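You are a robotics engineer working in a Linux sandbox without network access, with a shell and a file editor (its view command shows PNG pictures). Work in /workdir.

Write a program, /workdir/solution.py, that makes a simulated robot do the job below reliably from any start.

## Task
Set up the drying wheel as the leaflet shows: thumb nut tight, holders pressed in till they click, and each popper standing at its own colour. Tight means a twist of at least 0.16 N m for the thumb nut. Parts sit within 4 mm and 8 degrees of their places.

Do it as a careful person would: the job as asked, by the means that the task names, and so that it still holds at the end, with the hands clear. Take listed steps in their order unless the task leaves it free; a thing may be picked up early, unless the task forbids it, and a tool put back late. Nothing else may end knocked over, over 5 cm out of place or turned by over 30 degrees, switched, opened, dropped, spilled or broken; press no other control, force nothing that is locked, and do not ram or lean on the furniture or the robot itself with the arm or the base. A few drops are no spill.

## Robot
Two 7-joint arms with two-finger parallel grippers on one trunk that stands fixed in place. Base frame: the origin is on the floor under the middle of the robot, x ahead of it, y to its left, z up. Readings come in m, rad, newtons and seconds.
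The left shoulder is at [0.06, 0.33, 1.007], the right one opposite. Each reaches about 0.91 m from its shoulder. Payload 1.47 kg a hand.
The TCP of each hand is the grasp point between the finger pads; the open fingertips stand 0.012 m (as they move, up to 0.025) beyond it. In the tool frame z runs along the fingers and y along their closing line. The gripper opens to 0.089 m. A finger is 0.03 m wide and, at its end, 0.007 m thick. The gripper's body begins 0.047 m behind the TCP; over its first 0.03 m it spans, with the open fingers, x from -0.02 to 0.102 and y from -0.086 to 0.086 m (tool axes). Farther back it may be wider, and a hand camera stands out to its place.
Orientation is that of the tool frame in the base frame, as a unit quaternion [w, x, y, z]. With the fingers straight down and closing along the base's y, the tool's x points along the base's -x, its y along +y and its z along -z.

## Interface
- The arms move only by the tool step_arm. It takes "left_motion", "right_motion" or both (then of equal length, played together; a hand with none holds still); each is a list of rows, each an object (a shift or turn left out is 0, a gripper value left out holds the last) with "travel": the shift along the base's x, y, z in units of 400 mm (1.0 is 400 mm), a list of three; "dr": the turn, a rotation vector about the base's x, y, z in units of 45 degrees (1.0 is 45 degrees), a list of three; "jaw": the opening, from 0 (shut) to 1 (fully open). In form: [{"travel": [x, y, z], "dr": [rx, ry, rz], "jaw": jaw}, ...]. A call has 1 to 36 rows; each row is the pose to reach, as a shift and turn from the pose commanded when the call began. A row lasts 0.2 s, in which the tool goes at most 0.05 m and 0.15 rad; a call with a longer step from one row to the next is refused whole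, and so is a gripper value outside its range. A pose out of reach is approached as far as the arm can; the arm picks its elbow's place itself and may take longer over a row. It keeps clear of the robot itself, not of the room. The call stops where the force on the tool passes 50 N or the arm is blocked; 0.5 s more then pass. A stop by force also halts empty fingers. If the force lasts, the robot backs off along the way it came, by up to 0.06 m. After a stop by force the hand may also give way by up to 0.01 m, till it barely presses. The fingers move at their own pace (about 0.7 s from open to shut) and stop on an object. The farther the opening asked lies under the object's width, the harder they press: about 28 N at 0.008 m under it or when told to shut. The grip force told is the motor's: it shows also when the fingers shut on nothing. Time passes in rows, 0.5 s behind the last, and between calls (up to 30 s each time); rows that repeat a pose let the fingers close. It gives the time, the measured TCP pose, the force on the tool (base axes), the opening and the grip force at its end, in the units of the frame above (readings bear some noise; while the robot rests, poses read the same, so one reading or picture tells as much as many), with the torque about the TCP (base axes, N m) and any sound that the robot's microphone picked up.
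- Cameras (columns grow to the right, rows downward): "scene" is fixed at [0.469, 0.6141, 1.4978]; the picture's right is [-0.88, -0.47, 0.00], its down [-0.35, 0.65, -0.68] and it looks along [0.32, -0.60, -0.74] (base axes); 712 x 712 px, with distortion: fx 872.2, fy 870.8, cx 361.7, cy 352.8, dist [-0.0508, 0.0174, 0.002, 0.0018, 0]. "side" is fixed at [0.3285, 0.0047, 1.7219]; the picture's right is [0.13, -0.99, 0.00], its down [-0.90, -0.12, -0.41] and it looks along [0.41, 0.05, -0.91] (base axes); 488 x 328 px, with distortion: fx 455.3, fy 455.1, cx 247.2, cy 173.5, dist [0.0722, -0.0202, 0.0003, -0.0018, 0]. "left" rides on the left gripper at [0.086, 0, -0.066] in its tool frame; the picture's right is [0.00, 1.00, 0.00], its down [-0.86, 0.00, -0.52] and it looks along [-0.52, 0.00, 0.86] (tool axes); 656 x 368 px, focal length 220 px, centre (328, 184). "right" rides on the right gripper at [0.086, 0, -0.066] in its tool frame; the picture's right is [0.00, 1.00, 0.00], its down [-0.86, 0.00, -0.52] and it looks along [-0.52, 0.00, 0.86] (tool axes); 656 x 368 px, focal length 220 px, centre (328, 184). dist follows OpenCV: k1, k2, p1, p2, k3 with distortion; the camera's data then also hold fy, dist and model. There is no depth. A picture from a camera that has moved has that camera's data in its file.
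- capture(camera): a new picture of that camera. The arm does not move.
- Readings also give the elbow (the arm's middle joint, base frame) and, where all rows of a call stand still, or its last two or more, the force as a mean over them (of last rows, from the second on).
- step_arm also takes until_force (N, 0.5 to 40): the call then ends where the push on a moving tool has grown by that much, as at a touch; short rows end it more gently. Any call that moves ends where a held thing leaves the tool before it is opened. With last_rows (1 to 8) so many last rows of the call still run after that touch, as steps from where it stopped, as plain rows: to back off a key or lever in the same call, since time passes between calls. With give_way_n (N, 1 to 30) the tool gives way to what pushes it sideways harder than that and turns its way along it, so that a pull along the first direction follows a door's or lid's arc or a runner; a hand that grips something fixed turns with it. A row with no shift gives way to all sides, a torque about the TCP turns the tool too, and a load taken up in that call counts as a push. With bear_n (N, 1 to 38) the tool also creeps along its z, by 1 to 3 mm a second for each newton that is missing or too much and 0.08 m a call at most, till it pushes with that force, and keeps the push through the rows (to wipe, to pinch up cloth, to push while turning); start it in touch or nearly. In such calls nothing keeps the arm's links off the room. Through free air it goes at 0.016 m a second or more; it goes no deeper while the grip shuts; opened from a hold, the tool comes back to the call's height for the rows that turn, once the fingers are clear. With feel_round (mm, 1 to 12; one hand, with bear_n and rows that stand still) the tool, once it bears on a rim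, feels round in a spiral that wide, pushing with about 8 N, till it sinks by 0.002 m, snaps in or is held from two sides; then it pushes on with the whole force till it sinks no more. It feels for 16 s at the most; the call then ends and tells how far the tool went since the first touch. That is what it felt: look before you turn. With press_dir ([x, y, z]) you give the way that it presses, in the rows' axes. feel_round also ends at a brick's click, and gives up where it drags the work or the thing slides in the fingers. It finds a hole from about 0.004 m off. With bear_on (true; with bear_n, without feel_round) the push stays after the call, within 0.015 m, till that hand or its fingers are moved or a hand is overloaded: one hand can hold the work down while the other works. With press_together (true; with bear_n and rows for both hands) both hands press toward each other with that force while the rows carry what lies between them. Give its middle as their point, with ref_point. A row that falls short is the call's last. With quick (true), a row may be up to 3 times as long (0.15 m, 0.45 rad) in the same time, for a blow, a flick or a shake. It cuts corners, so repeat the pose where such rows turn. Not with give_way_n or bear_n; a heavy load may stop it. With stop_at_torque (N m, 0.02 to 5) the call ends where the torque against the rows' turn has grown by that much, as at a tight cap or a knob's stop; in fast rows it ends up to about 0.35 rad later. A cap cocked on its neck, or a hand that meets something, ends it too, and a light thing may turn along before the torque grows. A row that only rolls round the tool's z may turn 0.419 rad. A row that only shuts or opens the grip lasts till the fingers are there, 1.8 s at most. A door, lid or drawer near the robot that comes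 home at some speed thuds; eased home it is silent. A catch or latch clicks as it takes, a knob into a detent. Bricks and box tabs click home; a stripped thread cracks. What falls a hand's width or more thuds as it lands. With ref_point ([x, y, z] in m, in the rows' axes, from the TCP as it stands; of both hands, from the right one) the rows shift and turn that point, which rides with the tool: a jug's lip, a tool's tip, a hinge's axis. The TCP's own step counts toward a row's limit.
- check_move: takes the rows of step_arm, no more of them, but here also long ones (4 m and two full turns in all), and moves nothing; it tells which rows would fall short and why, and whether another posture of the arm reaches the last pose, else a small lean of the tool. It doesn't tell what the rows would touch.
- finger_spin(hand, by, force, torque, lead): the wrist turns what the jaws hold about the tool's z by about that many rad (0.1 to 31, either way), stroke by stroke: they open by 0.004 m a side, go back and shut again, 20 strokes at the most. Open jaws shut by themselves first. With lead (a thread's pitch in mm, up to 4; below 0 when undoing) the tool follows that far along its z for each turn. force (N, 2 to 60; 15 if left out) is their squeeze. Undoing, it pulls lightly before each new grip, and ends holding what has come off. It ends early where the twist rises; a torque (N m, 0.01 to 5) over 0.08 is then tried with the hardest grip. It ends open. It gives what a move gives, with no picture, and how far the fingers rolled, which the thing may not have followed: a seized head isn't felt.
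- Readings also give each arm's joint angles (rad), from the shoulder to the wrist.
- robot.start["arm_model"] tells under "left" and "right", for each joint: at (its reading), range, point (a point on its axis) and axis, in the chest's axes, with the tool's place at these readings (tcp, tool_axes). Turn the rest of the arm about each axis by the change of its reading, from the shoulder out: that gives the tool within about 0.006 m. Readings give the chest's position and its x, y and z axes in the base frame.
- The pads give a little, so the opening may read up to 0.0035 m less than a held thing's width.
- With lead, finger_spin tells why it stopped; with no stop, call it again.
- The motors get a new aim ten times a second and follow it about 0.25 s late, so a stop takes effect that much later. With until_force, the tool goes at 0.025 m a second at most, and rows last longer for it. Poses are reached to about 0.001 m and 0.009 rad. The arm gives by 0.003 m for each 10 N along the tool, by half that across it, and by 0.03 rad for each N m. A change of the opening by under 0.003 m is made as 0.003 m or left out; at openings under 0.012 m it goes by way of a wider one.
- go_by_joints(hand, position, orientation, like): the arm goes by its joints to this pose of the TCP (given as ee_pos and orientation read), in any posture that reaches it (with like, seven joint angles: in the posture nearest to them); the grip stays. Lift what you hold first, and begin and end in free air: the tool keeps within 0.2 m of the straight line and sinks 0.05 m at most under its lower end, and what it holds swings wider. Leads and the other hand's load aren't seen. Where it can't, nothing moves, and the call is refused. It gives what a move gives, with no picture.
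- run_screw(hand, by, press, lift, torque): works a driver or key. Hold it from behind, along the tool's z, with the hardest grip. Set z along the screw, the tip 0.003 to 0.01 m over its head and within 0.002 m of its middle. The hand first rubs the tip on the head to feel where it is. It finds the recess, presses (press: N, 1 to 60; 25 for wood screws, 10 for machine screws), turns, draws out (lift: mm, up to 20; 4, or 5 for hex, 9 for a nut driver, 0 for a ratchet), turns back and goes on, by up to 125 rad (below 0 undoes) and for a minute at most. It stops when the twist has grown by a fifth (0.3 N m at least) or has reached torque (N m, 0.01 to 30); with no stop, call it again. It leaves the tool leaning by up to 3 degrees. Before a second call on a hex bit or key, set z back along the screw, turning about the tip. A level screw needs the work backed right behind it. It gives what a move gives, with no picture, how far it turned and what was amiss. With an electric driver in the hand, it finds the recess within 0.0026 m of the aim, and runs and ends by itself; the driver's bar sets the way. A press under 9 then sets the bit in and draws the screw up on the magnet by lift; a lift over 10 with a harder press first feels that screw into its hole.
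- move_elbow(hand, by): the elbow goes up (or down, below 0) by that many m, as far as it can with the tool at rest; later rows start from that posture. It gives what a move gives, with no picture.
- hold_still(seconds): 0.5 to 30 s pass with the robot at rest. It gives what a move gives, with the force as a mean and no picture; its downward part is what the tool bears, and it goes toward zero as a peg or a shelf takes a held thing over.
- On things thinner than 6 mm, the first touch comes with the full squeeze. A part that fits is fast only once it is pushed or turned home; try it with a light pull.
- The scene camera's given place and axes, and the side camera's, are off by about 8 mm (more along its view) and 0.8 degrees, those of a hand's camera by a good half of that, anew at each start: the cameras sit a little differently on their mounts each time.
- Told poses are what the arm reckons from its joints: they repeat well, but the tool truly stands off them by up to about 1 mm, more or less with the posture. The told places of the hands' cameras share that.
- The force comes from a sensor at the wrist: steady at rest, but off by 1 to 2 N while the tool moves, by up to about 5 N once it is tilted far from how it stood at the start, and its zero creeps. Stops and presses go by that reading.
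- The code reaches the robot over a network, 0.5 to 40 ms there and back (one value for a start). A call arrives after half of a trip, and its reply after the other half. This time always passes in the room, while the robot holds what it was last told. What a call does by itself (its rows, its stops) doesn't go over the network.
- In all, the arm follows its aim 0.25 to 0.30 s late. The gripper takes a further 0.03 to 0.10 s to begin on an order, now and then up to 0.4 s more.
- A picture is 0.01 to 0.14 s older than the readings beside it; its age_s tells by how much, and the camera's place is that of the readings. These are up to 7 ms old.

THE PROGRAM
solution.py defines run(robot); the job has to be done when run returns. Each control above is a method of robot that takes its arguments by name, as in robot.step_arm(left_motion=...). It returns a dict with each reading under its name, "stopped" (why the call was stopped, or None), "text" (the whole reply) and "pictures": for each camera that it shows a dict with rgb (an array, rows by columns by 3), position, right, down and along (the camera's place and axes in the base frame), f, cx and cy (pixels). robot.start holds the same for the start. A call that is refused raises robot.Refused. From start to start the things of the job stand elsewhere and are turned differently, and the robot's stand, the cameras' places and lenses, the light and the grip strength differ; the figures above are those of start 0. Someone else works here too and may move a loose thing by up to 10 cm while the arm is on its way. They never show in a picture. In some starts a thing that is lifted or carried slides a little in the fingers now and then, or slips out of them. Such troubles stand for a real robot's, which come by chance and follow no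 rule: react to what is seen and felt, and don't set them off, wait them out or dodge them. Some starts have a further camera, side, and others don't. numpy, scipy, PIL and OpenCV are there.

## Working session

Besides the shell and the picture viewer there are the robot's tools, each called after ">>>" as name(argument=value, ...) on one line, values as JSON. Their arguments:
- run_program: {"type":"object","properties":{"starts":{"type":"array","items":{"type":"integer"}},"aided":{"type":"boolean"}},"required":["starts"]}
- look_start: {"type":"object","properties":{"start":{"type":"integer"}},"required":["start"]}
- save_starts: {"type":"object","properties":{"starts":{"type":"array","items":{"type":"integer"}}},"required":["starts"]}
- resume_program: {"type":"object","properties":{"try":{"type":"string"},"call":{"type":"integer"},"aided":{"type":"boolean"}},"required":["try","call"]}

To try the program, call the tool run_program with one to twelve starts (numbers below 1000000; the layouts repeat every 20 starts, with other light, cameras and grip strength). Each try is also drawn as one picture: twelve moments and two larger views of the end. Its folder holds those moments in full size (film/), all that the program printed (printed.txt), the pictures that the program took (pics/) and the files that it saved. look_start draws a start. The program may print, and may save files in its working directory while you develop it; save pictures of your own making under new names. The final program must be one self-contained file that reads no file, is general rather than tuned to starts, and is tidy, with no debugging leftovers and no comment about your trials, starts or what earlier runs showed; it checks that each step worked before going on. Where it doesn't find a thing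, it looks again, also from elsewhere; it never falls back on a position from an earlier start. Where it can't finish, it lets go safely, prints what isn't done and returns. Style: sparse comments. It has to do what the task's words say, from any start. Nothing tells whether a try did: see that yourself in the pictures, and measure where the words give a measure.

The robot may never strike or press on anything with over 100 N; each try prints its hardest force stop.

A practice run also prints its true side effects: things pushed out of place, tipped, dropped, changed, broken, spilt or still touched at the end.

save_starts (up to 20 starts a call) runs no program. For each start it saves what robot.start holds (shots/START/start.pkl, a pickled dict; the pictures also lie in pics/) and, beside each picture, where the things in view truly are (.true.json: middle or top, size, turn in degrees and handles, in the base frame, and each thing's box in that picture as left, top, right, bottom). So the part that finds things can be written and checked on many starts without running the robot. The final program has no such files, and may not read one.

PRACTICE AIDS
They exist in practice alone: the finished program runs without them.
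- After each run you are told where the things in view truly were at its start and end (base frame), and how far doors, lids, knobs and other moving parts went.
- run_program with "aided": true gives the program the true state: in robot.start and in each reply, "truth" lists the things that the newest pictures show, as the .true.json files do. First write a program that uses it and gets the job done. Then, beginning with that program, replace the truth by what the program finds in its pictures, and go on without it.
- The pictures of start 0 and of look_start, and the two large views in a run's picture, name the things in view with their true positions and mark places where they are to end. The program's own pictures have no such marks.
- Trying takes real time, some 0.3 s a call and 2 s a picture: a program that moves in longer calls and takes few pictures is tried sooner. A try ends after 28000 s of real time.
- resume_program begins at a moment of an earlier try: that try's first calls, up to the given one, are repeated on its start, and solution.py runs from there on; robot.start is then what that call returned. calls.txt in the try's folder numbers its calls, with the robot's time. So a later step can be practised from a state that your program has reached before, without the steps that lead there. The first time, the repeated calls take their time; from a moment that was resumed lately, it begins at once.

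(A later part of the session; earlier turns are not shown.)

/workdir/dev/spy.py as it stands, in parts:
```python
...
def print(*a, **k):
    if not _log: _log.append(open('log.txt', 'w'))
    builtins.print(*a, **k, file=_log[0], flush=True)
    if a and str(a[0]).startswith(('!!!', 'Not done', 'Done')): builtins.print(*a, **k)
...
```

```bash
cd /workdir; cat dev/p4_steps.py; cat dev/spy.py dev/exp3.py dev/exp4.py tmp/ed.py
```

```text
    # ---- the leaflet's steps

    def survey(self):
        self.mounted = []
        self.meet_wheel()
        self.take_stock({MOTOR: 1, COLLAR: 1, HOLDER: 6, NUT: 1, POPPER: 6})
        self.motor, = self.spares(MOTOR)
        self.mounted.append(self.motor)
        self.kit = np.vstack([circle(part.pose.at, 0.055, 12) for part in self.parts])[:, :2]
        poppers = self.spares(POPPER)
        unlike = [[np.linalg.norm(hue(ring) - hue(popper.colour)) for popper in poppers] for ring in self.ring_colours]
        self.popper_for = [poppers[k] for k in linear_sum_assignment(unlike)[1]]

    def on_wheel(self, point, yaw=0.0):
        return standing(self.wheel.pose, point, yaw)

    def let_go_at(self, hand, place, spread=(0.002, 0.002)):
        """Leave the load at its place and see that it stays there."""
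        part = hand.load
        self.leave(hand)
        part.lost = not self.follow(hand.look(), part, spread)
        if part.lost or np.linalg.norm(part.pose.at - place.at) > 0.004 or part.pose.tilt > 0.06:
            raise Trouble('the %s does not sit in its place' % part.shape.name)

    def mount_wheel(self):
        self.measure_motor(self.busy)
        place = self.motor.pose.shifted(DISC_HEIGHT * UP)
        hand, _ = self.take(self.wheel, place)
        self.hover(hand, lambda: place, SHAFT_HEIGHT + 0.008, lambda view: None)
        if self.touch_down(hand, place, 6, give_way_n=2) > 0.004:
            hand.feel_round(8)
        if not -0.003 < self.wheel.pose.at[2] - place.at[2] < 0.004:
            raise Trouble('the wheel does not go down over the shaft and pin')
        self.let_go_at(hand, place, (0.003, 0.003, 0.02, 0.05))
        self.mounted.append(self.wheel)

    def mount_collar(self):
        collar, = self.spares(COLLAR)
        point = (HUB_HEIGHT + COLLAR.length) * UP
        hand, yaw = self.take(collar, self.on_wheel(point))
        self.hover(hand, lambda: self.on_wheel(point, yaw), 0.023, self.follow_wheel)
        self.insert(hand, self.on_wheel(point), 0.004, give_way_n=2)
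        self.let_go_at(hand, self.on_wheel(point))
        self.mounted.append(collar)

    def start_nut(self):
        nut, = self.spares(NUT)
        point = (SHAFT_HEIGHT - DISC_HEIGHT + NUT.length - 0.001) * UP
        hand = min(self.hands, key=lambda hand: apart(hand.shoulder, self.wheel.pose.at))
        hand, yaw = self.take(nut, self.on_wheel(point), [hand])
        self.hover(hand, lambda: self.on_wheel(point, yaw), 0.007, self.follow_wheel)
        self.insert(hand, self.on_wheel(point), 0.005)
        self.let_go_at(hand, self.on_wheel(point))
        self.mounted.append(nut)

    def tighten_nut(self):
        hand, nut = self.busy, self.mounted[-1]
        middle = np.append((nut.pose.at + self.wheel.pose.at)[:2] / 2, nut.pose.at[2])
        tool = upright(middle, hand.bearing(middle)) * grip_on(NUT, 0)
        self.travel(hand, tool.shifted(0.024 * UP), NUT.width + OPENING)
        hand.go(tool, exact=True)
        for _ in range(5):
            reply = hand.read(self.robot.finger_spin(hand=hand.side, by=31, force=15, torque=TWIST, lead=THREAD_PITCH_MM))
            if reply['stopped']:
                break
        hand.jaws(NUT.width + OPENING)
        hand.go(hand.tool.shifted(0.03 * UP))
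        view = hand.look()
        self.follow_wheel(view)
        tight = self.on_wheel((HUB_HEIGHT + COLLAR.length + NUT.length) * UP)
        nut.pose = tight.shifted(0.003 * UP)
        if not self.follow(view, nut, (0.001, 0.005)) or np.linalg.norm(nut.pose.at - tight.at) > 0.004:
            raise Trouble('the thumb nut is not down on the collar')
        if 'rose to the torque' not in reply['text']:
            raise Trouble('the thumb nut is not tight')

    def seat_holder(self, seat):
        point = SEATS[seat] + HOLDER_BODY * UP
        holder = min(self.spares(HOLDER), key=lambda part: -1 if part.lost or part.home else
                     self.plan(part, self.on_wheel(point))[0])
        hand, yaw = self.take(holder, self.on_wheel(point))
        self.hover(hand, lambda: self.on_wheel(point, yaw), 0.013, self.follow_wheel)
        hand.clicked = False
        above = self.insert(hand, self.on_wheel(point), 0.0105)
        hand.press(44, hand.tool.at[2] - above - 0.007)
        if not hand.clicked:
            raise Trouble('a holder does not click')
        self.mounted.append(holder)
        self.seated[seat] = holder
        self.centre_wheel(hand, seat)
        self.leave(hand)
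        holder.pose = self.on_wheel(point)
        self.follow_wheel(hand.look())

    def centre_wheel(self, hand, seat):
        """With a seated holder in hand, turn the wheel to the middle of its play on the pin."""
        spoke, wanted = hand.load.pose.at - self.wheel.pose.at, self.motor.pose.turn.apply(SEATS[seat])
        angle = np.clip(wrap(np.arctan2(*wanted[1::-1]) - np.arctan2(*spoke[1::-1])), -0.08, 0.08)
        if abs(angle) > 0.012:
            hand.nudge(angle * np.cross(UP, spoke), angle * UP)

    def popper_place(self, seat, yaw=0.0):
        return upright(self.seated[seat].pose.at + (POPPER.length - PEG_DEPTH) * UP, yaw)

    def stand_popper(self, seat):
        popper, holder = self.popper_for[seat], self.seated[seat]

        def follow_base(view):
            self.follow_wheel(view)
            self.follow(view, holder, (0.001, 0.0003))

        hand, yaw = self.take(popper, self.popper_place(seat))
        self.hover(hand, lambda: self.popper_place(seat, yaw), 0.025, follow_base, 0.012)
        self.insert(hand, self.popper_place(seat), 0.006)
        self.leave(hand)
        view = hand.look()
        self.follow_wheel(view)
        if self.follow_popper(view, seat) is None:
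            popper.lost = True
            raise Trouble('a popper does not stand in its holder')
        self.mounted.append(popper)
        self.standing[seat] = popper

    def straighten(self, seat, off):
        """Close the fingers round a leaning popper, short of a grip, so that it rocks upright."""
        hand, popper = self.busy, self.standing[seat]
        top, rate = self.popper_place(seat), self.crowding(popper, popper.pose.at)
        ways = []
        for side, lean in product((-1, 1), np.radians(np.arange(0, 25, 4))):
            head = np.arctan2(off[1], off[0]) + side * np.pi / 2
            tool = upright(top.at + 0.016 * UP - 0.1 * off, head) * grip_on(POPPER, lean)
            swing = abs(wrap(head - hand.bearing(top.at)))
            if hand.spare_reach(tool.shifted(0.035 * UP)) > 0.005 and swing < 2.3:
                ways.append((rate(tool) + lean + 0.1 * swing, tool))
        if not ways:
            raise Trouble('a leaning popper is out of reach')
        tool = min(ways, key=lambda way: way[0])[1]
        self.travel(hand, tool.shifted(0.035 * UP), POPPER.width + 0.026)
        hand.go(tool, exact=True)
        for slack in (0.0145, 0.0105, 0.0065, 0.0025):
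            hand.jaws(POPPER.width + slack)
        self.robot.hold_still(seconds=1.5)
        hand.jaws(POPPER.width + 0.026)
        hand.go(tool.shifted(0.035 * UP))

    def inspect(self):
        """Look the wheel over from above, and straighten the poppers that lean."""
        for _ in range(8):
            view = self.look_down(self.busy, self.wheel.pose.at, 0.24)
            self.follow_wheel(view)
            offs = {seat: self.follow_popper(view, seat) for seat in self.standing}
            if any(off is None for off in offs.values()):
                raise Trouble('a popper is missing from its holder')
            leaning = {seat: off for seat, off in offs.items() if np.linalg.norm(off) > 0.0035}
            if not leaning:
                return
            for seat, off in leaning.items():
                self.straighten(seat, off)
        raise Trouble('a popper keeps leaning in its holder')

    def far_first(self):
        return sorted(range(6), key=lambda seat: -self.wheel.pose(SEATS[seat])[0])

    def work(self):
        for step in (self.survey, self.mount_wheel, self.mount_collar, self.start_nut, self.tighten_nut):
            self.attempt(step)
        for step, seat in product((self.seat_holder, self.stand_popper), self.far_first()):
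            self.attempt(step, seat)
        self.attempt(self.inspect)


def hue(colour):
    return np.log(colour / colour.sum())

# dev only: logs calls, replays them offline
import pickle, re, sys
np.set_printoptions(precision=4, suppress=True, linewidth=200)
import builtins
_log = []
def print(*a, **k):
    if not _log: _log.append(open('log.txt', 'w'))
    builtins.print(*a, **k, file=_log[0], flush=True)
    if a and str(a[0]).startswith(('!!!', 'Not done', 'Done')): builtins.print(*a, **k)
class Spy:
    def __init__(s, robot):
        s.r = robot; s.start = robot.start; s.Refused = robot.Refused; s.n = 0; s.truth = robot.start.get('truth')
        s.f = open('spy.pkl', 'wb'); pickle.dump(('start', {}, robot.start), s.f); s.last = None
    def __getattr__(s, name):
        def call(**kw):
            o = getattr(s.r, name)(**kw); s.n += 1
            pickle.dump((name, kw, o), s.f); s.f.flush()
            if o.get('truth'): s.truth = o['truth']
            if name == 'capture': return o
            h = kw.get('hand') or ('left' if 'left_motion' in kw else 'right')
            opts = {k: v for k, v in kw.items() if 'motion' not in k and k != 'press_dir'}
            extra = [l[:200] for l in o['text'].split('\n') if not l.startswith(('t:', 'left_', 'right_', 'chest', 'right joints allow', 'left joints allow')) and l != o['stopped']]
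            if set(opts) - {'until_force'} or extra or o['stopped']:
                print('  #%d' % s.n, h[0], o['t'], opts, o[h + '_ee_pos'], 'F', o[h + '_contact_force'], 'M', o[h + '_moment'], 'gap', o[h + '_finger_gap'], re.sub(r'stopped in row (\d+).*as much as was asked.*', r'TOUCH \1', o['stopped'] or '')[:200], extra or '')
            return o
        return call
def mm(v): return np.round(np.array(v) * 1000, 1).tolist()
def deg(v): return np.round(np.degrees(v), 1).tolist()
def wrapm(cls, name, after):
    f = getattr(cls, name)
    def g(self, *a, **k):
        pre = after(self, a, None, True)
        r = f(self, *a, **k); after(self, a, (r, pre), False); return r
    setattr(cls, name, g)
def _follow(job, a, r, pre):
    if pre: return a[1].pose
    p = a[1].pose; print('  #%d follow' % job.robot.n, a[1].shape.name, r[0], 'met %.2f' % LAST[0], mm(p.at), 'd', mm(p.at - r[1].at), 'yaw', deg(p.yaw), 'tilt', deg(p.tilt))
def _load(job, a, r, pre):
    h = a[0]
    if pre: return h.grip
    t = min(job.robot.truth or [], key=lambda t: np.linalg.norm(np.array(t['centre']) - h.load.pose.at), default=None)
    mid = h.load.pose((0, 0, (h.load.shape.crown + (0.006 if h.load.shape is POPPER else 0) - h.load.shape.length) / 2))
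    print('  #%d load' % job.robot.n, h.load.shape.name, 'met %.2f' % LAST[0], 'd(tool)', mm(h.grip.at - r[1].at), 'rot', deg((h.grip.turn * r[1].turn.inv()).as_rotvec()), 'gap', h.gap, t and ('ERR', mm(mid - t['centre']), t['tilt']))
def _plan(job, a, r, pre):
    if not pre and sys._getframe(2).f_code.co_name == 'take': print('PLAN', a[0].shape.name, mm(a[0].pose.at), '->', mm(a[1].at), 'cost %.2f' % r[0][0], r[0][1].side, deg(r[0][2:]))
def _stock(job, a, r, pre):
    if not pre: print('STOCK mat', mm(job.mat), [(p.shape.name[:6], np.round(p.pose.at * 1000).astype(int).tolist()) for p in job.parts])
def _cal(job, a, r, pre):
    if not pre: print('CAL', a[0].side, mm(a[0].mount.at), deg(a[0].mount.turn.as_rotvec()), 'wheel', mm(job.wheel.pose.at), deg(job.wheel.pose.yaw), 'white', a[0].white)
def _lower(job, a, r, pre):
    if not pre: print('  lower ->', mm(r[0]))
def _pop(job, a, r, pre):
    if not pre: print('  #%d lean' % job.robot.n, a[1], None if r[0] is None else mm(r[0][:2]))
LAST = [0]
_track = track
def track(*a, **k):
    r = _track(*a, **k); LAST[0] = r[1]; return r
_best = best_track
def best_track(*a, **k):
    r = _best(*a, **k); LAST[0] = r[1]; return r
for n, f in (('follow', _follow), ('follow_load', _load), ('plan', _plan), ('take_stock', _stock), ('calibrate', _cal), ('touch_down', _lower), ('follow_popper', _pop)):
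    if hasattr(Job, n): wrapm(Job, n, f)
def save_job(job, name):
    P = lambda p: (p.at, p.turn.as_quat())
    ix = job.parts.index
    st = dict(mat=job.mat, parts=[(p.shape.name, P(p.pose), p.colour) for p in job.parts], rings=job.ring_colours, kit=job.kit,
              mounted=[ix(p) for p in job.mounted], seated={k: ix(p) for k, p in job.seated.items()}, standing={k: ix(p) for k, p in job.standing.items()},
              busy=job.hands.index(job.busy), pf=[ix(p) if p in job.parts else None for p in job.popper_for], hands=[(P(h.mount), h.white, h.calibrated) for h in job.hands], extra=[(p.lost, p.home and P(p.home)) for p in job.parts])
    pickle.dump(st, open(name + '.job', 'wb')); print('SAVED', name, 'call', job.robot.n)
def load_job(robot, path):
    st = pickle.load(open(path, 'rb')); Q = lambda p: Pose(p[0], Rot.from_quat(p[1]))
    job = Job(robot); S = {s.name: s for s in (MOTOR, WHEEL, COLLAR, NUT, HOLDER, POPPER)}
    job.mat, job.ring_colours, job.kit = st['mat'], st['rings'], st['kit']
    job.parts = [Part(S[n], Q(p), c) for n, p, c in st['parts']]
    for p, (lost, home) in zip(job.parts, st.get('extra', [])): p.lost, p.home = lost, home and Q(home)
    job.mounted = [job.parts[i] for i in st['mounted']]
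    job.seated = {k: job.parts[i] for k, i in st['seated'].items()}; job.standing = {k: job.parts[i] for k, i in st['standing'].items()}
    job.wheel, job.motor = [next(p for p in job.parts if p.shape is s) for s in (WHEEL, MOTOR)]
    job.busy = job.hands[st['busy']]
    job.popper_for = [None if i is None else job.parts[i] for i in st.get('pf', [])]
    for h, (m, w, c) in zip(job.hands, st['hands']): h.mount, h.white, h.calibrated = Q(m), w, c
    return job
def truth(job, names, cam='scene'):
    o = job.robot.capture(camera=cam)
    print("  TRUTH", [(t["name"][-3:], *np.round(np.array(t["centre"]) * 1000).astype(int).tolist(), int(t["yaw"]), t["tilt"]) for t in o.get('truth') or [] if any(n in t['name'] for n in names.split()) and (t['name'] not in ('popper', 'lure holder') or t['centre'][1] < 0.12)])
VERBOSE = True
_attempt = Job.attempt
def attempt(job, step, *a):
    def logged(*a):
        print('===', step.__name__, *a, 'call', job.robot.n)
        try: return step(*a)
        except (Trouble, job.robot.Refused):
            for cam in ('scene', job.busy.side): truth(job, 'wheel collar nut holder popper', cam)
            if hasattr(job, 'popper_for'): save_job(job, 'trouble%d' % job.robot.n)
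            raise
    _attempt(job, logged, *a)
    save_job(job, step.__name__ + ''.join(map(str, a)))
Job.attempt = attempt
def run(robot):
    job = Job(Spy(robot))
    try: job.work(); print('Done')
    except (Trouble, robot.Refused) as e: print('Not done', e)
    truth(job, 'wheel collar nut holder popper', job.busy.side)
    job.park(job.busy)
def run(robot):
    robot.start = {**pickle.load(open('/workdir/shots/12/start.pkl','rb')), **robot.hold_still(seconds=0.5)}
    job = load_job(Spy(robot), '/workdir/runs/024_start12/seat_holder0.job')
    h = job.busy
    def show():
        o = job.robot.capture(camera='left'); print('!!!', [(*np.round(np.array(t['centre'])*1000).astype(int).tolist(), t['tilt']) for t in o['truth'] if 'holder' in t['name']])
    show()
    for seat in (5, 1):
        p = job.seated[seat].pose.at
        tool = Pose(p + (fingertip(0) + 0.006) * UP, attitude(h.bearing(p), 0))
        job.travel(h, tool.shifted(0.02 * UP), 0.002); h.go(tool, exact=True)
        h.move(tool.shifted(-0.01 * UP), stride=0.0016, settle=2, until_force=3)
        for f in (10, 25):
            h.clicked = False; h.press(f, h.tool.at[2] - 0.006); print('!!!', f, h.tool.at, h.clicked); show()
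        h.go(tool.shifted(0.02 * UP)); h.jaws(0.06); show()
def sub(path, start, end, new):
    s=open(path).read(); a=s.index(start); b=s.index(end, a) if end else len(s)
    open(path,'w').write(s[:a]+new+s[b:])
def rep(path, old, new):
    s=open(path).read(); assert s.count(old)==1,(path,old,s.count(old)); open(path,'w').write(s.replace(old,new))
V,H,J,S=['/workdir/dev/p%s.py'%n for n in ('1_vision','2_hand','3_job','4_steps')]
```

View /workdir/start0/pics/000_scene.png

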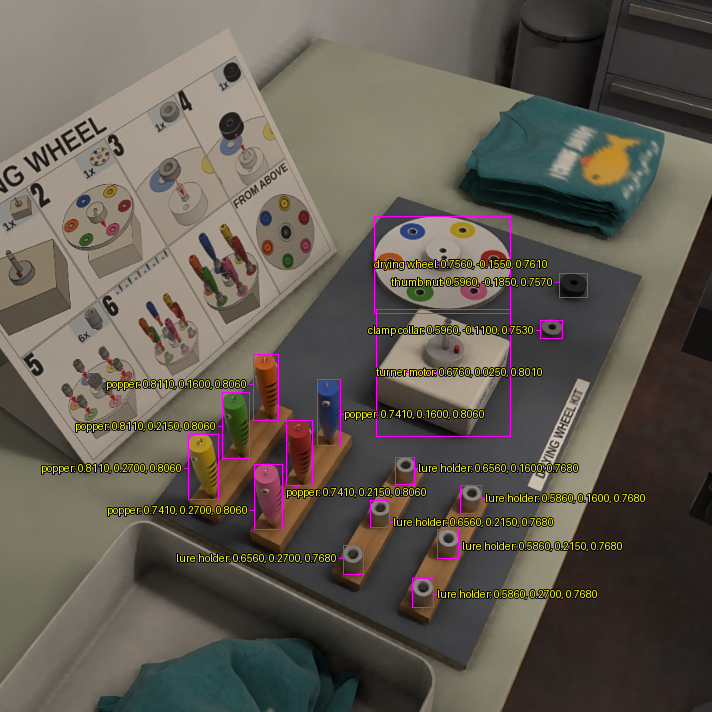

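```bash
cd /workdir; ls runs | tail -30; ls runs/024_start12 | head -50; grep -n "TRUTH\|lean\|===" runs/024_start12/log.txt | tail -40 | cut -c1-400; nproc; free -g
```

```text
018_start4
019_start0
019_start2
019_start3
019_start5
019_start6
019_start7
019_start8
019_start9
020_start11
020_start2
020_start3
020_start5
020_start6
020_start7
020_start8
020_start9
021_start3
022_start2
023_start3
023_start5
024_start12
024_start13
024_start14
024_start15
024_start16
024_start17
024_start18
024_start19
025_start12
calls.txt
film
film.png
log.txt
mount_collar.job
mount_wheel.job
pics
printed.txt
seat_holder0.job
seat_holder1.job
seat_holder2.job
seat_holder3.job
seat_holder4.job
seat_holder5.job
solution.py
spy.pkl
stand_popper0.job
stand_popper1.job
stand_popper2.job
stand_popper3.job
stand_popper4.job
stand_popper5.job
start_nut.job
survey.job
tighten_nut.job
trouble480.job
trouble484.job
trouble488.job
trouble492.job
trouble496.job
233:  #482 lean 2 [-0.5, 0.1]
234:  #482 lean 4 [-1.0, 7.6]
235:  #482 lean 1 [4.7, 6.6]
236:  #482 lean 5 [8.8, -8.2]
237:  #482 lean 0 [2.1, 0.7]
238:  TRUTH [('eel', 676, 25, 823, -91, 0), ('lar', 676, 25, 839, -117, 0), ('per', 677, -37, 879, 97, 5), ('per', 731, -9, 879, 103, 1), ('per', 736, 55, 879, 151, 4), ('per', 676, 94, 879, 18, 5), ('per', 625, 54, 879, 67, 7), ('per', 620, -7, 879, 54, 1), ('nut', 676, 25, 851, -65, 0), ('der', 621, 58, 827, -50, 3), ('der', 675, -40, 827, -85, 1), ('der', 677, 90, 826, -83, 0), ('der', 619, -7,
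239:  TRUTH [('eel', 676, 25, 823, -91, 0), ('lar', 676, 25, 839, -117, 0), ('per', 677, -37, 879, 97, 5), ('per', 731, -9, 879, 103, 1), ('per', 736, 55, 879, 151, 4), ('per', 676, 94, 879, 18, 5), ('per', 625, 54, 879, 67, 7), ('per', 620, -7, 879, 54, 1), ('nut', 676, 25, 851, -65, 0), ('der', 621, 58, 827, -50, 3), ('der', 675, -40, 827, -85, 1), ('der', 677, 90, 826, -83, 0), ('der', 619, -7,
241:!!! Trouble: a leaning popper is out of reach
242:=== inspect call 484
244:  #486 lean 3 [6.8, -2.0]
245:  #486 lean 2 [-0.6, 0.1]
246:  #486 lean 4 [-1.0, 7.6]
247:  #486 lean 1 [4.7, 6.6]
248:  #486 lean 5 [9.0, -8.0]
249:  #486 lean 0 [2.0, 0.8]
250:  TRUTH [('eel', 676, 25, 823, -91, 0), ('lar', 676, 25, 839, -117, 0), ('per', 677, -37, 879, 97, 5), ('per', 731, -9, 879, 103, 1), ('per', 736, 55, 879, 151, 4), ('per', 676, 94, 879, 18, 5), ('per', 625, 54, 879, 67, 7), ('per', 620, -7, 879, 54, 1), ('nut', 676, 25, 851, -65, 0), ('der', 621, 58, 827, -50, 3), ('der', 675, -40, 827, -85, 1), ('der', 677, 90, 826, -83, 0), ('der', 619, -7,
251:  TRUTH [('eel', 676, 25, 823, -91, 0), ('lar', 676, 25, 839, -117, 0), ('per', 677, -37, 879, 97, 5), ('per', 731, -9, 879, 103, 1), ('per', 736, 55, 879, 151, 4), ('per', 676, 94, 879, 18, 5), ('per', 625, 54, 879, 67, 7), ('per', 620, -7, 879, 54, 1), ('nut', 676, 25, 851, -65, 0), ('der', 621, 58, 827, -50, 3), ('der', 675, -40, 827, -85, 1), ('der', 677, 90, 826, -83, 0), ('der', 619, -7,
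253:!!! Trouble: a leaning popper is out of reach
254:=== inspect call 488
256:  #490 lean 3 [6.8, -2.0]
257:  #490 lean 2 [-0.6, 0.1]
258:  #490 lean 4 [-1.0, 7.7]
259:  #490 lean 1 [4.7, 6.7]
260:  #490 lean 5 [8.8, -8.0]
261:  #490 lean 0 [2.0, 0.8]
262:  TRUTH [('eel', 676, 25, 823, -91, 0), ('lar', 676, 25, 839, -117, 0), ('per', 677, -37, 879, 97, 5), ('per', 731, -9, 879, 103, 1), ('per', 736, 55, 879, 151, 4), ('per', 676, 94, 879, 18, 5), ('per', 625, 54, 879, 67, 7), ('per', 620, -7, 879, 54, 1), ('nut', 676, 25, 851, -65, 0), ('der', 621, 58, 827, -50, 3), ('der', 675, -40, 827, -85, 1), ('der', 677, 90, 826, -83, 0), ('der', 619, -7,
263:  TRUTH [('eel', 676, 25, 823, -91, 0), ('lar', 676, 25, 839, -117, 0), ('per', 677, -37, 879, 97, 5), ('per', 731, -9, 879, 103, 1), ('per', 736, 55, 879, 151, 4), ('per', 676, 94, 879, 18, 5), ('per', 625, 54, 879, 67, 7), ('per', 620, -7, 879, 54, 1), ('nut', 676, 25, 851, -65, 0), ('der', 621, 58, 827, -50, 3), ('der', 675, -40, 827, -85, 1), ('der', 677, 90, 826, -83, 0), ('der', 619, -7,
265:!!! Trouble: a leaning popper is out of reach
266:=== inspect call 492
268:  #494 lean 3 [6.8, -2.0]
269:  #494 lean 2 [-0.6, 0.0]
270:  #494 lean 4 [-0.9, 7.6]
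271:  #494 lean 1 [4.7, 6.7]
272:  #494 lean 5 [8.9, -8.2]
273:  #494 lean 0 [2.0, 0.8]
274:  TRUTH [('eel', 676, 25, 823, -91, 0), ('lar', 676, 25, 839, -117, 0), ('per', 677, -37, 879, 97, 5), ('per', 731, -9, 879, 103, 1), ('per', 736, 55, 879, 151, 4), ('per', 676, 94, 879, 18, 5), ('per', 625, 54, 879, 67, 7), ('per', 620, -7, 879, 54, 1), ('nut', 676, 25, 851, -65, 0), ('der', 621, 58, 827, -50, 3), ('der', 675, -40, 827, -85, 1), ('der', 677, 90, 826, -83, 0), ('der', 619, -7,
275:  TRUTH [('eel', 676, 25, 823, -91, 0), ('lar', 676, 25, 839, -117, 0), ('per', 677, -37, 879, 97, 5), ('per', 731, -9, 879, 103, 1), ('per', 736, 55, 879, 151, 4), ('per', 676, 94, 879, 18, 5), ('per', 625, 54, 879, 67, 7), ('per', 620, -7, 879, 54, 1), ('nut', 676, 25, 851, -65, 0), ('der', 621, 58, 827, -50, 3), ('der', 675, -40, 827, -85, 1), ('der', 677, 90, 826, -83, 0), ('der', 619, -7,
277:!!! Trouble: a leaning popper is out of reach
278:Not done a leaning popper is out of reach
279:  TRUTH [('eel', 676, 25, 823, -91, 0), ('lar', 676, 25, 839, -117, 0), ('per', 677, -37, 879, 97, 5), ('per', 731, -9, 879, 103, 1), ('per', 736, 55, 879, 151, 4), ('per', 676, 94, 879, 18, 5), ('per', 625, 54, 879, 67, 7), ('per', 620, -7, 879, 54, 1), ('nut', 676, 25, 851, -65, 0), ('der', 621, 58, 827, -50, 3), ('der', 675, -40, 827, -85, 1), ('der', 677, 90, 826, -83, 0), ('der', 619, -7,
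2
               total        used        free      shared  buff/cache   available
Mem:               3           0           3           0           0           3
Swap:              0           0           0
```

```bash
cd /workdir; cat tmp/spylog.py; cat > tmp/t25.py <<'E'
import sys,pickle,numpy as np
def calls(path):
    f=open(path,'rb')
    while True:
        try: yield pickle.load(f)
        except EOFError: return
seats=np.array([(620,-8),(676,-40),(732,-8),(732,57),(676,90),(620,57)])
for run in sys.argv[1:]:
    print(run); last=None
    for n,(name,kw,o) in enumerate(calls('runs/%s/spy.pkl'%run)):
        if 'heard' in o.get('text',''): print(n,[l for l in o['text'].split('\n') if 'heard' in l], o['left_contact_force'])
        if name!='capture' or not o.get('truth'): continue
        row=['   .   ']*6; w=''
        for t in o['truth']:
            c=np.array(t['centre'])*1000
            if 'wheel' in t['name']: w=(t['tilt'],round(t['yaw']))
            if 'holder' in t['name'] and 820<c[2]<830:
                d=np.linalg.norm(seats-c[:2],axis=1)
                if d.min()<8: row[d.argmin()]='%.0f/%s  '%(c[2],t['tilt'])
        if row!=last and any('/' in r for r in row): print(n,' '.join(row),w)
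        last=row
E
python3 tmp/t25.py 024_start12 024_start14
```

```text
import pickle
def calls(run):
    out=[]
    with open(f'/workdir/runs/{run}/spy.pkl','rb') as f:
        while True:
            try: out.append(pickle.load(f))
            except EOFError: return out
024_start12
190 ['heard: snap'] [1.4, 0.3, 15.6]
194    .       .       .    826/0      .       .    (0, -91)
220 ['heard: snap'] [3.2, -2.0, 21.0]
224    .       .    826/1   826/0      .       .    (0, -92)
249 ['heard: snap'] [2.8, 0.5, 19.1]
253    .       .    826/1   826/0   826/1      .    (0, -92)
275 ['heard: snap'] [2.2, -1.3, 13.4]
280    .    827/1   826/1   826/0   826/1      .    (0, -91)
300 ['heard: snap'] [0.6, -0.1, 8.5]
304    .    827/1   826/1   826/0   826/1   827/1   (0, -91)
326 ['heard: snap'] [-0.4, -1.0, 13.7]
331 826/1   827/1   826/1   826/0   826/1   827/0   (0, -91)
366 826/1   827/1   826/1   826/1   826/1   827/0   (0, -90)
405 826/1   827/1   826/1   826/1   826/0   827/0   (0, -90)
455 826/1   827/1   826/1   826/1   826/0   827/3   (0, -90)
475 826/0   827/1   826/1   826/1   826/0   827/3   (0, -91)
024_start14
153 ['heard: snap'] [3.1, 0.1, 12.5]
157    .       .       .    826/0      .       .    (0, -90)
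181 ['heard: snap'] [2.8, -2.2, 13.9]
185    .       .    826/0   826/0      .       .    (0, -90)
209 ['heard: snap'] [0.7, -0.7, 16.4]
213    .       .    826/0   826/0   826/1      .    (0, -90)
239 ['heard: snap'] [1.2, -0.8, 22.5]
243    .    826/1   826/0   826/0   826/1      .    (0, -90)
268 ['heard: snap'] [-1.3, 0.1, 24.0]
273    .    826/1   826/0   826/0   826/1   826/1   (0, -90)
294 ['heard: snap'] [1.2, -0.9, 11.5]
298 826/0   826/1   826/0   826/0   826/1   826/1   (0, -90)
358 826/0   826/1   826/0   826/0   826/0   826/1   (0, -89)
```

```bash
cd /workdir; for s in 12 13 14 15 16 18 19; do echo "== $s"; awk '/=== stand_popper/{f=1} f' runs/024_start$s/log.txt | grep -v TRUTH | grep -v SAVED | awk '/=== inspect/{exit} {print}' | grep "PLAN\|lean\|lower\|load\|TOUCH" | cut -c1-190 | tail -30; done | head -120
```

```text
== 12
  #380 load popper met 0.63 d(tool) [-0.4, -0.1, 0.7] rot [0.0, -0.0, 0.0] gap 0.0218 ('ERR', [0.3, 0.3, -1.2], 1)
  #383 l 645.3 {'until_force': 3} [0.7264, -0.0078, 0.9216] F [0.5, -0.8, 1.7] M [0.06, 0.06, 0.04] gap 0.0218 TOUCH 19 
  lower -> 0.2
  #386 lean 2 [-0.7, 0.0]
PLAN popper [811.4, 160.6, 853.2] -> [676.1, 89.9, 925.0] cost 1.54 left [28.0, 17.3, -21.3]
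  #399 load popper met 0.62 d(tool) [0.2, -0.3, -0.3] rot [-0.0, 0.0, -0.0] gap 0.0221 ('ERR', [0.2, 0.4, 0.5], 0)
  #402 l 669.9 {'until_force': 3} [0.6714, 0.0921, 0.9209] F [0.7, -0.6, 1.9] M [0.07, 0.1, 0.02] gap 0.0221 TOUCH 19 
  lower -> 0.3
  #405 lean 4 [0.0, 0.7]
PLAN popper [741.3, 215.4, 853.1] -> [676.4, -39.8, 925.3] cost 1.06 left [24.0, -69.6, -31.0]
  #418 load popper met 0.73 d(tool) [-0.8, -0.2, 1.7] rot [-0.0, 0.0, 0.0] gap 0.0221 ('ERR', [-0.1, 1.4, -2.2], 0)
  #421 l 694.7 {'until_force': 3} [0.6715, -0.0374, 0.9335] F [0.4, -0.4, 0.0] M [0.05, 0.08, 0.0] gap 0.0221 TOUCH 13 
  lower -> 10.5
  #424 l 698.7 {'until_force': 2.5} [0.6715, -0.0367, 0.9331] F [0.2, -0.7, 0.5] M [0.1, 0.07, 0.02] gap 0.0221 TOUCH 6 
  lower -> 10.1
  #428 l 703.4 {'until_force': 2.5} [0.6724, -0.0374, 0.9335] F [0.1, -0.5, 0.3] M [0.08, 0.05, 0.02] gap 0.0221 TOUCH 5 
  lower -> 10.5
  #432 l 711.1 {'until_force': 2.5} [0.6721, -0.0371, 0.9211] F [0.4, -0.6, 1.8] M [0.05, 0.04, 0.01] gap 0.0221 TOUCH 20 
  lower -> -1.9
  #435 lean 1 [4.3, 3.4]
PLAN popper [811.4, 215.6, 852.9] -> [618.8, 57.6, 925.2] cost 1.11 left [28.0, -8.7, -26.0]
  #449 load popper met 0.67 d(tool) [-0.5, -0.5, 0.8] rot [-0.0, 0.0, 0.0] gap 0.0221 ('ERR', [-0.1, 0.7, -1.1], 0)
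  #452 l 738.7 {'until_force': 3} [0.615, 0.0593, 0.9219] F [0.5, -0.7, 2.0] M [0.08, 0.06, 0.03] gap 0.0221 TOUCH 20 
  lower -> -0.5
  #455 lean 5 [9.1, -7.7]
PLAN popper [741.2, 270.4, 853.2] -> [620.2, -7.4, 925.5] cost 0.54 left [12.0, -5.0, -61.1]
  #469 load popper met 0.57 d(tool) [0.1, 0.1, -0.6] rot [-0.0, -0.0, 0.0] gap 0.0221 ('ERR', [0.7, -0.7, 0.1], 0)
  #472 l 766.0 {'until_force': 3} [0.6185, -0.0043, 0.9194] F [0.5, -0.8, 1.3] M [0.08, -0.03, 0.01] gap 0.0221 TOUCH 19 
  lower -> 0.7
  #475 lean 0 [1.8, 0.5]
== 13
  #323 l 562.1 {'until_force': 2.5} [0.7311, 0.0564, 0.9189] F [-0.4, 0.5, 1.4] M [-0.06, -0.08, -0.02] gap 0.0216 TOUCH 19 
  lower -> -1.1
  #326 lean 3 [4.3, 0.7]
PLAN popper [811.0, 270.9, 851.7] -> [731.9, -10.5, 926.3] cost 1.64 left [28.0, -14.5, 3.1]
  #340 load popper met 0.80 d(tool) [-0.2, 0.7, 0.3] rot [0.0, -0.0, 0.0] gap 0.0216 ('ERR', [-0.8, -2.0, -1.2], 0)
  #343 l 589.4 {'until_force': 3} [0.7267, -0.0106, 0.9196] F [-0.1, 0.4, 1.0] M [-0.06, -0.09, -0.05] gap 0.0216 TOUCH 21 
  lower -> -2.2
  #346 lean 2 [0.9, -0.3]
PLAN popper [810.9, 160.8, 853.0] -> [677.1, 87.6, 926.3] cost 1.42 left [28.0, 17.3, -21.4]
  #360 load popper met 0.81 d(tool) [-0.0, 0.6, 0.1] rot [-0.0, -0.0, 0.0] gap 0.0221 ('ERR', [-0.6, -1.0, -0.5], 0)
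  #363 l 615.3 {'until_force': 3} [0.6732, 0.0912, 0.9209] F [-0.6, 0.5, 1.0] M [-0.1, -0.17, -0.02] gap 0.0221 TOUCH 20 
  lower -> -0.9
  #366 lean 4 [-2.1, 2.5]
PLAN popper [740.7, 215.1, 852.2] -> [675.4, -41.9, 926.3] cost 1.06 left [24.0, -69.6, -31.2]
  #380 load popper met 0.73 d(tool) [0.1, 0.8, -0.1] rot [-0.0, 0.0, -0.0] gap 0.0221 ('ERR', [-0.9, -1.8, -0.3], 0)
  #383 l 640.5 {'until_force': 3} [0.6705, -0.0398, 0.9313] F [-1.2, 0.7, -0.4] M [-0.08, -0.14, -0.01] gap 0.0221 TOUCH 11 
  lower -> 10.9
  #387 l 647.9 {'until_force': 2.5} [0.6705, -0.0397, 0.919] F [-0.5, 0.6, 1.1] M [-0.07, -0.13, -0.01] gap 0.0221 TOUCH 19 
  lower -> -1.4
  #390 lean 1 [0.6, -1.3]
PLAN popper [811.3, 215.5, 852.4] -> [619.3, 56.0, 926.3] cost 1.11 left [28.0, -8.7, -26.1]
  #404 load popper met 0.68 d(tool) [-0.3, 0.5, 0.5] rot [-0.0, 0.0, 0.0] gap 0.0221 ('ERR', [-0.4, -1.2, -1.8], 1)
  #407 l 674.9 {'until_force': 3} [0.6157, 0.0593, 0.9206] F [-0.7, 0.7, 1.2] M [-0.1, -0.13, -0.03] gap 0.0221 TOUCH 21 
  lower -> -1.6
  #410 lean 5 [7.7, 0.7]
PLAN popper [740.2, 270.0, 852.3] -> [619.6, -8.8, 926.5] cost 0.52 left [12.0, -5.0, -51.2]
  #424 load popper met 0.56 d(tool) [0.0, 0.4, -0.2] rot [0.0, -0.0, -0.0] gap 0.0221 ('ERR', [-0.8, -0.9, -0.3], 1)
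  #427 l 702.1 {'until_force': 3} [0.6174, -0.0064, 0.9194] F [-0.6, 0.5, 1.4] M [-0.06, -0.12, 0.0] gap 0.0221 TOUCH 19 
  lower -> -0.5
  #430 lean 0 [0.5, -0.4]
== 14
PLAN popper [740.7, 160.5, 853.8] -> [731.8, 57.6, 926.4] cost 0.57 left [12.0, -64.0, -22.1]
  #312 load popper met 0.69 d(tool) [0.0, -0.4, -0.2] rot [0.0, -0.0, 0.0] gap 0.0221 ('ERR', [0.0, 0.2, 0.9], 1)
  #315 l 556.8 {'until_force': 3} [0.7291, 0.0592, 0.9201] F [-0.3, -0.2, 1.2] M [0.02, -0.03, 0.01] gap 0.0221 TOUCH 20 
  lower -> -0.1
  #318 lean 3 [0.4, -0.8]
PLAN popper [810.8, 270.6, 854.1] -> [731.1, -6.1, 926.1] cost 1.54 left [28.0, -14.5, -56.6]
  #332 load popper met 0.62 d(tool) [-0.3, 0.3, 0.6] rot [-0.0, 0.0, 0.0] gap 0.0216 ('ERR', [-0.7, -0.6, 0.9], 0)
  #335 l 583.4 {'until_force': 3} [0.7291, -0.0013, 0.9209] F [-0.5, -0.4, 1.0] M [0.02, -0.07, 0.05] gap 0.0216 TOUCH 19 
  lower -> -0.3
  #338 lean 2 [0.4, 0.1]
PLAN popper [810.9, 160.5, 854.1] -> [673.7, 91.3, 926.2] cost 1.60 left [28.0, 7.3, -21.3]
  #352 load popper met 0.72 d(tool) [-0.1, -0.1, 0.2] rot [-0.0, 0.0, -0.0] gap 0.0216 ('ERR', [0.2, -0.1, 0.6], 0)
  #355 l 609.2 {'until_force': 3} [0.6681, 0.0924, 0.9219] F [0.4, 0.2, 1.1] M [-0.04, 0.02, -0.02] gap 0.0216 TOUCH 20 
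  lower -> -0.2
  #358 lean 4 [-0.1, 0.6]
PLAN popper [740.8, 215.5, 853.7] -> [675.7, -39.3, 926.4] cost 1.06 left [24.0, -69.5, -31.0]
  #372 load popper met 0.63 d(tool) [-0.1, 0.3, 0.3] rot [0.0, 0.0, -0.0] gap 0.0221 ('ERR', [0.0, -0.6, -0.5], 0)
  #375 l 635.9 {'until_force': 3} [0.6725, -0.0371, 0.9219] F [-0.1, 0.1, 1.3] M [0.01, -0.01, 0.02] gap 0.0221 TOUCH 19 
  lower -> -0.6
  #378 lean 1 [7.0, -4.6]
PLAN popper [811.0, 215.4, 853.8] -> [618.4, 57.4, 926.4] cost 1.11 left [28.0, -8.7, -26.0]
  #392 load popper met 0.70 d(tool) [-0.2, 0.2, 0.5] rot [0.0, 0.0, -0.0] gap 0.0221 ('ERR', [0.0, 0.3, 0.1], 0)
  #395 l 663.0 {'until_force': 3} [0.6128, 0.0592, 0.9213] F [0.2, 0.0, 1.6] M [-0.02, 0.01, 0.0] gap 0.0221 TOUCH 20 
  lower -> -1.1
  #398 lean 5 [-1.0, 1.0]
PLAN popper [740.7, 270.8, 853.9] -> [619.2, -8.2, 926.8] cost 0.54 left [12.0, 5.0, -51.2]
  #412 load popper met 0.60 d(tool) [-0.0, 0.8, 0.2] rot [-0.0, 0.0, 0.0] gap 0.0216 ('ERR', [0.0, -0.9, 0.9], 0)
  #414 l 688.8 {'until_force': 3} [0.6181, -0.0061, 0.9205] F [-0.2, -0.1, 1.3] M [0.01, -0.06, 0.02] gap 0.0216 TOUCH 20 
  lower -> -0.2
  #417 lean 0 [0.3, 0.3]
== 15
  #336 load popper met 0.73 d(tool) [-0.0, 0.2, 0.0] rot [-0.0, -0.0, -0.0] gap 0.0216 ('ERR', [-0.6, -0.8, 0.5], 0)
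  #339 l 584.4 {'until_force': 3} [0.7281, -0.0036, 0.9335] F [-0.7, -0.3, 0.5] M [0.04, -0.02, 0.05] gap 0.0216 TOUCH 11 
  lower -> 11.6
  #343 l 591.6 {'until_force': 2.5} [0.7283, -0.0033, 0.9213] F [-0.2, -0.5, 1.7] M [-0.01, -0.08, 0.05] gap 0.0216 TOUCH 18 
  lower -> -0.6
  #346 lean 2 [0.2, 0.1]
PLAN popper [810.7, 160.1, 853.8] -> [674.8, 90.1, 926.2] cost 1.55 left [28.0, 7.2, -21.3]
  #360 load popper met 0.64 d(tool) [-0.4, 0.2, 0.8] rot [-0.0, 0.0, 0.0] gap 0.0216 ('ERR', [-0.6, -1.1, -0.3], 0)
  #363 l 617.8 {'until_force': 3} [0.6699, 0.0919, 0.9218] F [0.2, -0.3, 2.0] M [-0.02, 0.03, 0.03] gap 0.0216 TOUCH 20 
  lower -> -1.0
  #366 lean 4 [0.4, 0.5]
PLAN popper [740.9, 214.5, 853.3] -> [673.8, -40.5, 926.2] cost 1.06 left [24.0, -69.6, -31.1]
  #380 load popper met 0.71 d(tool) [0.0, 0.2, -0.1] rot [-0.0, 0.0, 0.0] gap 0.022 ('ERR', [-0.2, -1.2, -0.7], 0)
  #383 l 642.9 {'until_force': 3} [0.6707, -0.0377, 0.9332] F [-0.2, 0.0, 0.6] M [-0.03, -0.01, 0.03] gap 0.022 TOUCH 12 
  lower -> 11.4
  #386 l 649.6 {'until_force': 2.5} [0.6711, -0.0373, 0.9212] F [-0.2, -0.4, 2.3] M [-0.01, -0.04, 0.05] gap 0.022 TOUCH 19 
  lower -> -0.6
  #389 lean 1 [1.3, -0.5]
PLAN popper [811.0, 214.6, 853.2] -> [618.9, 57.7, 926.3] cost 1.11 left [28.0, -8.7, -26.0]
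  #403 load popper met 0.57 d(tool) [-0.2, 0.6, 0.4] rot [-0.0, 0.0, 0.0] gap 0.022 ('ERR', [-1.0, -1.6, -0.2], 1)
  #406 l 674.9 {'until_force': 3} [0.6134, 0.0601, 0.9343] F [0.1, -0.3, 0.9] M [-0.01, 0.08, 0.04] gap 0.022 TOUCH 11 
  lower -> 12.1
  #410 l 682.5 {'until_force': 2.5} [0.6133, 0.0598, 0.9215] F [0.2, -0.2, 2.3] M [-0.03, 0.01, 0.03] gap 0.022 TOUCH 20 
  lower -> -0.7
  #413 lean 5 [0.3, 0.2]
PLAN popper [740.7, 270.1, 853.4] -> [618.5, -7.3, 926.3] cost 0.52 left [12.0, -5.0, -51.1]
```

```bash
cd /workdir; for s in 13 18 19; do echo "== $s"; awk '/=== inspect/{f=1} f' runs/024_start$s/log.txt | grep "lean" | awk '{k=$1; if(k!=p){printf "\n%s ",k}; p=k; printf "%s:%s%s ",$3,$4,$5}' ; echo; done; python3 tmp/t25.py 024_start18 024_start19 024_start16
```

```text
== 13

#433 3:[7.3,2.1] 2:[0.6,-0.2] 4:[0.3,0.7] 1:[0.7,-0.8] 5:[7.7,-0.1] 0:[0.8,-0.1] 
#457 3:[6.1,0.7] 2:[0.5,-0.1] 4:[0.2,0.7] 1:[0.6,-0.8] 5:[2.7,-0.4] 0:[0.3,-0.3] 
#469 3:[0.9,-0.0] 2:[0.6,-0.3] 4:[0.2,0.6] 1:[0.5,-0.9] 5:[1.5,-0.3] 0:[0.1,-0.3] 
== 18

#457 3:[6.3,1.6] 2:[-1.6,-5.9] 4:[2.3,-1.3] 1:[1.2,0.7] 5:[7.7,-6.3] 0:[8.7,-0.9] 
#503 3:[0.1,-0.4] 2:[-0.4,0.1] 4:[1.1,-1.0] 1:[0.6,1.0] 5:[7.8,-5.4] 0:[8.5,-1.0] 
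#529 3:[0.0,-0.5] 2:[-0.5,0.0] 4:[1.2,-1.1] 1:[0.4,0.9] 5:[7.9,-4.9] 0:[8.9,-1.4] 
#554 3:[-0.0,-0.5] 2:[-0.6,0.1] 4:[1.0,-1.0] 1:[0.4,1.0] 5:[7.5,-5.1] 0:[8.5,-2.4] 
#581 3:[-0.0,-0.4] 2:[-0.5,0.1] 4:[0.8,-1.0] 1:[0.4,1.1] 5:[7.5,-4.7] 0:[8.7,-2.0] 
#608 3:[-0.2,-0.4] 2:[-0.6,0.1] 4:[0.9,-1.0] 1:[0.6,1.1] 5:[7.9,-3.4] 0:[7.8,1.8] 
#634 3:[-0.4,-0.4] 2:[-0.7,0.1] 4:[0.7,-1.1] 1:[0.5,1.0] 5:[7.1,-5.0] 0:[7.6,-3.5] 
#661 3:[-0.5,-0.4] 2:[-0.7,0.1] 4:[0.6,-1.1] 1:[0.3,1.0] 5:[7.1,-4.7] 0:[7.5,3.5] 
!!! a:popperkeeps 
#688 3:[-0.4,-0.4] 2:[-0.7,0.1] 4:[0.6,-1.1] 1:[0.2,0.9] 5:[6.9,-4.5] 0:[4.0,-6.7] 
#713 3:[-0.3,-0.3] 2:[-0.7,0.1] 4:[0.6,-0.9] 1:[-0.0,0.8] 5:[6.6,-4.6] 0:[1.5,0.3] 
#727 3:[-0.5,-0.5] 2:[-0.8,0.1] 4:[0.5,-0.9] 1:[-0.2,1.2] 5:[6.4,-4.9] 0:[1.4,0.3] 
#741 3:[-0.4,-0.3] 2:[-0.7,0.1] 4:[0.5,-1.0] 1:[0.1,0.9] 5:[6.2,-4.0] 0:[1.3,0.3] 
#755 3:[-0.5,-0.5] 2:[-0.7,0.2] 4:[0.6,-1.1] 1:[0.4,0.8] 5:[7.1,-3.2] 0:[1.3,0.3] 
#769 3:[-0.5,-0.5] 2:[-0.8,0.1] 4:[0.6,-0.9] 1:[-0.3,1.0] 5:[7.1,-2.4] 0:[1.3,0.4] 
#783 3:[-0.5,-0.4] 2:[-0.7,0.1] 4:[0.6,-1.0] 1:[-0.3,1.1] 5:[7.1,-3.2] 0:[1.2,0.4] 
#796 3:[-0.5,-0.4] 2:[-0.7,0.2] 4:[0.6,-0.9] 1:[0.2,1.0] 5:[6.9,-3.7] 0:[1.2,0.4] 
!!! a:popperkeeps 
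#812 3:[-0.5,-0.4] 2:[-0.7,0.2] 4:[0.6,-1.0] 1:[-0.2,1.0] 5:[1.0,-0.9] 0:[1.2,0.3] 
== 19

#629 2:[0.0,-0.1] 3:[5.0,5.7] 1:[-0.4,-6.9] 4:[0.9,-1.7] 0:[0.1,-0.8] 5:[9.2,-3.3] 
#663 2:[-0.1,-0.1] 3:[0.7,0.2] 1:[0.2,-0.2] 4:[0.8,-1.7] 0:[0.0,-0.8] 5:[9.1,-2.9] 
#677 2:[-0.0,-0.2] 3:[0.7,0.1] 1:[0.2,-0.2] 4:[0.9,-1.7] 0:[0.2,-0.9] 5:[8.9,-2.6] 
#691 2:[0.0,-0.2] 3:[0.7,0.1] 1:[0.3,-0.1] 4:[0.9,-1.7] 0:[0.2,-0.9] 5:[8.9,-2.6] 
#705 2:[-0.0,-0.1] 3:[0.7,0.2] 1:[0.3,-0.2] 4:[0.9,-1.6] 0:[0.1,-0.8] 5:[8.4,-2.2] 
#719 2:[-0.0,-0.1] 3:[0.7,0.1] 1:[0.2,-0.2] 4:[0.8,-1.6] 0:[0.1,-0.8] 5:[8.7,-2.3] 
#733 2:[-0.1,-0.1] 3:[0.6,0.2] 1:[0.3,-0.0] 4:[0.8,-1.5] 0:[0.1,-0.7] 5:[8.0,-2.1] 
#747 2:[-0.0,-0.1] 3:[0.6,0.0] 1:[0.1,-0.1] 4:[0.8,-1.6] 0:[0.1,-0.7] 5:[8.8,-2.4] 
!!! a:popperkeeps 
#763 2:[-0.0,-0.2] 3:[0.6,0.1] 1:[0.3,-0.2] 4:[0.8,-1.5] 0:[0.1,-0.8] 5:[8.4,-2.4] 
#777 2:[-0.0,-0.1] 3:[0.7,0.0] 1:[0.3,-0.3] 4:[0.8,-1.5] 0:[0.1,-0.8] 5:[8.5,-2.5] 
#791 2:[-0.1,-0.1] 3:[0.6,0.0] 1:[0.1,0.0] 4:[0.8,-1.5] 0:[0.1,-0.7] 5:[8.0,-2.2] 
#805 2:[-0.1,-0.1] 3:[0.5,0.0] 1:[0.2,0.1] 4:[0.8,-1.5] 0:[0.2,-0.7] 5:[8.4,-2.2] 
#819 2:[-0.2,-0.1] 3:[0.5,0.0] 1:[0.1,0.0] 4:[0.7,-1.5] 0:[-0.0,-0.7] 5:[8.3,-2.6] 
#833 2:[-0.2,-0.1] 3:[0.5,-0.1] 1:[0.0,0.2] 4:[0.7,-1.4] 0:[0.1,-0.6] 5:[8.4,-2.3] 
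#847 2:[-0.1,-0.1] 3:[0.4,-0.0] 1:[0.2,0.0] 4:[0.7,-1.4] 0:[0.1,-0.7] 5:[8.3,-2.4] 
#861 2:[-0.3,-0.1] 3:[0.4,-0.0] 1:[0.1,0.1] 4:[0.7,-1.4] 0:[0.1,-0.6] 5:[8.3,-2.4] 
!!! a:popperkeeps 
#877 2:[-0.3,-0.1] 3:[0.4,0.0] 1:[-0.0,0.2] 4:[0.5,-1.4] 0:[0.1,-0.6] 5:[8.2,-2.4] 
#891 2:[-0.2,-0.1] 3:[0.4,0.0] 1:[-0.1,0.2] 4:[0.6,-1.3] 0:[0.0,-0.6] 5:[7.4,-2.7] 
#904 2:[-0.3,-0.1] 3:[0.4,-0.1] 1:[0.2,0.1] 4:[0.6,-1.5] 0:[0.1,-0.6] 5:[8.0,-2.5] 
#918 2:[-0.2,-0.1] 3:[0.4,-0.0] 1:[0.1,-0.0] 4:[0.7,-1.4] 0:[0.0,-0.6] 5:[2.6,-0.8] 
024_start18
155 ['heard: snap'] [2.1, 0.0, 22.9]
159    .       .       .    826/1      .       .    (0, -91)
187 ['heard: snap'] [1.4, -1.7, 26.6]
191    .       .    826/1   826/1      .       .    (0, -91)
205    .       .    826/0   826/1      .       .    (0, -91)
215 ['heard: snap'] [-0.5, 1.0, 19.0]
220    .       .    826/0   826/1   826/1      .    (0, -91)
246 ['heard: snap'] [-0.1, -0.8, 22.9]
251    .    826/1   826/0   826/1   826/1      .    (0, -90)
272 ['heard: snap'] [-3.0, 1.3, 10.8]
276    .    826/1   826/0   826/1   826/1   827/2   (0, -90)
299 ['heard: snap'] [-3.8, -0.5, 16.5]
303 827/2   826/1   826/0   826/1   826/1   827/2   (0, -89)
554 827/1   826/1   826/0   826/1   826/1   827/2   (0, -90)
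581 827/1   826/1   826/0   826/1   826/0   827/2   (0, -90)
661 827/1   826/1   826/0   826/0   826/0   827/2   (0, -90)
684 827/1   826/1   826/0   826/0   826/0   827/1   (0, -90)
783 827/1   826/0   826/0   826/0   826/0   827/1   (0, -90)
024_start19
331 ['heard: snap'] [0.9, -0.7, 13.9]
335    .       .    826/1      .       .       .    (0, -90)
360 ['heard: snap'] [1.5, 0.9, 18.4]
364    .       .    826/1   826/1      .       .    (0, -91)
389 ['heard: snap'] [2.7, 0.3, 22.6]
394    .    826/1   826/0   826/1      .       .    (0, -88)
417 ['heard: snap'] [-0.2, 2.6, 13.6]
421    .    826/1   826/0   826/1   826/1      .    (0, -89)
444 ['heard: snap'] [-0.1, 0.7, 15.9]
449 826/1   826/1   826/0   826/1   826/1      .    (0, -88)
472 ['heard: snap'] [-2.6, 3.3, 17.3]
477 826/1   826/1   826/0   826/1   826/1   827/2   (0, -89)
548 826/0   826/1   826/0   826/1   826/1   827/2   (0, -88)
747 826/0   826/0   826/0   826/0   826/1   827/2   (0, -88)
819 826/0   826/0   826/0   826/0   826/0   827/2   (0, -88)
861 826/0   826/0   826/0   826/0   826/0   827/1   (0, -88)
024_start16
154 ['heard: snap'] [0.8, 0.3, 23.4]
158    .       .       .    826/1      .       .    (0, -91)
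182 ['heard: snap'] [3.3, -2.3, 14.0]
187    .       .    826/0   826/1      .       .    (0, -91)
209 ['heard: snap'] [-0.1, 0.4, 15.8]
213    .       .    826/0   826/1   826/1      .    (0, -91)
239 ['heard: snap'] [2.8, -2.2, 22.6]
243    .    827/1   826/0   826/1   826/1      .    (0, -92)
265 ['heard: snap'] [-0.4, -0.8, 12.8]
269    .    827/1   826/0   826/1   826/0   826/0   (0, -92)
291 ['heard: snap'] [0.7, -0.8, 12.4]
295 827/0   827/1   826/0   826/1   826/0   826/0   (0, -91)
358 827/0   827/1   826/0   826/1   826/1   826/0   (0, -90)
372 827/0   827/1   826/0   826/1   826/0   826/0   (0, -90)
418 827/0   826/1   826/0   826/1   826/0   826/0   (0, -90)
474 827/0   826/1   826/0   826/0   826/0   826/0   (0, -90)
```

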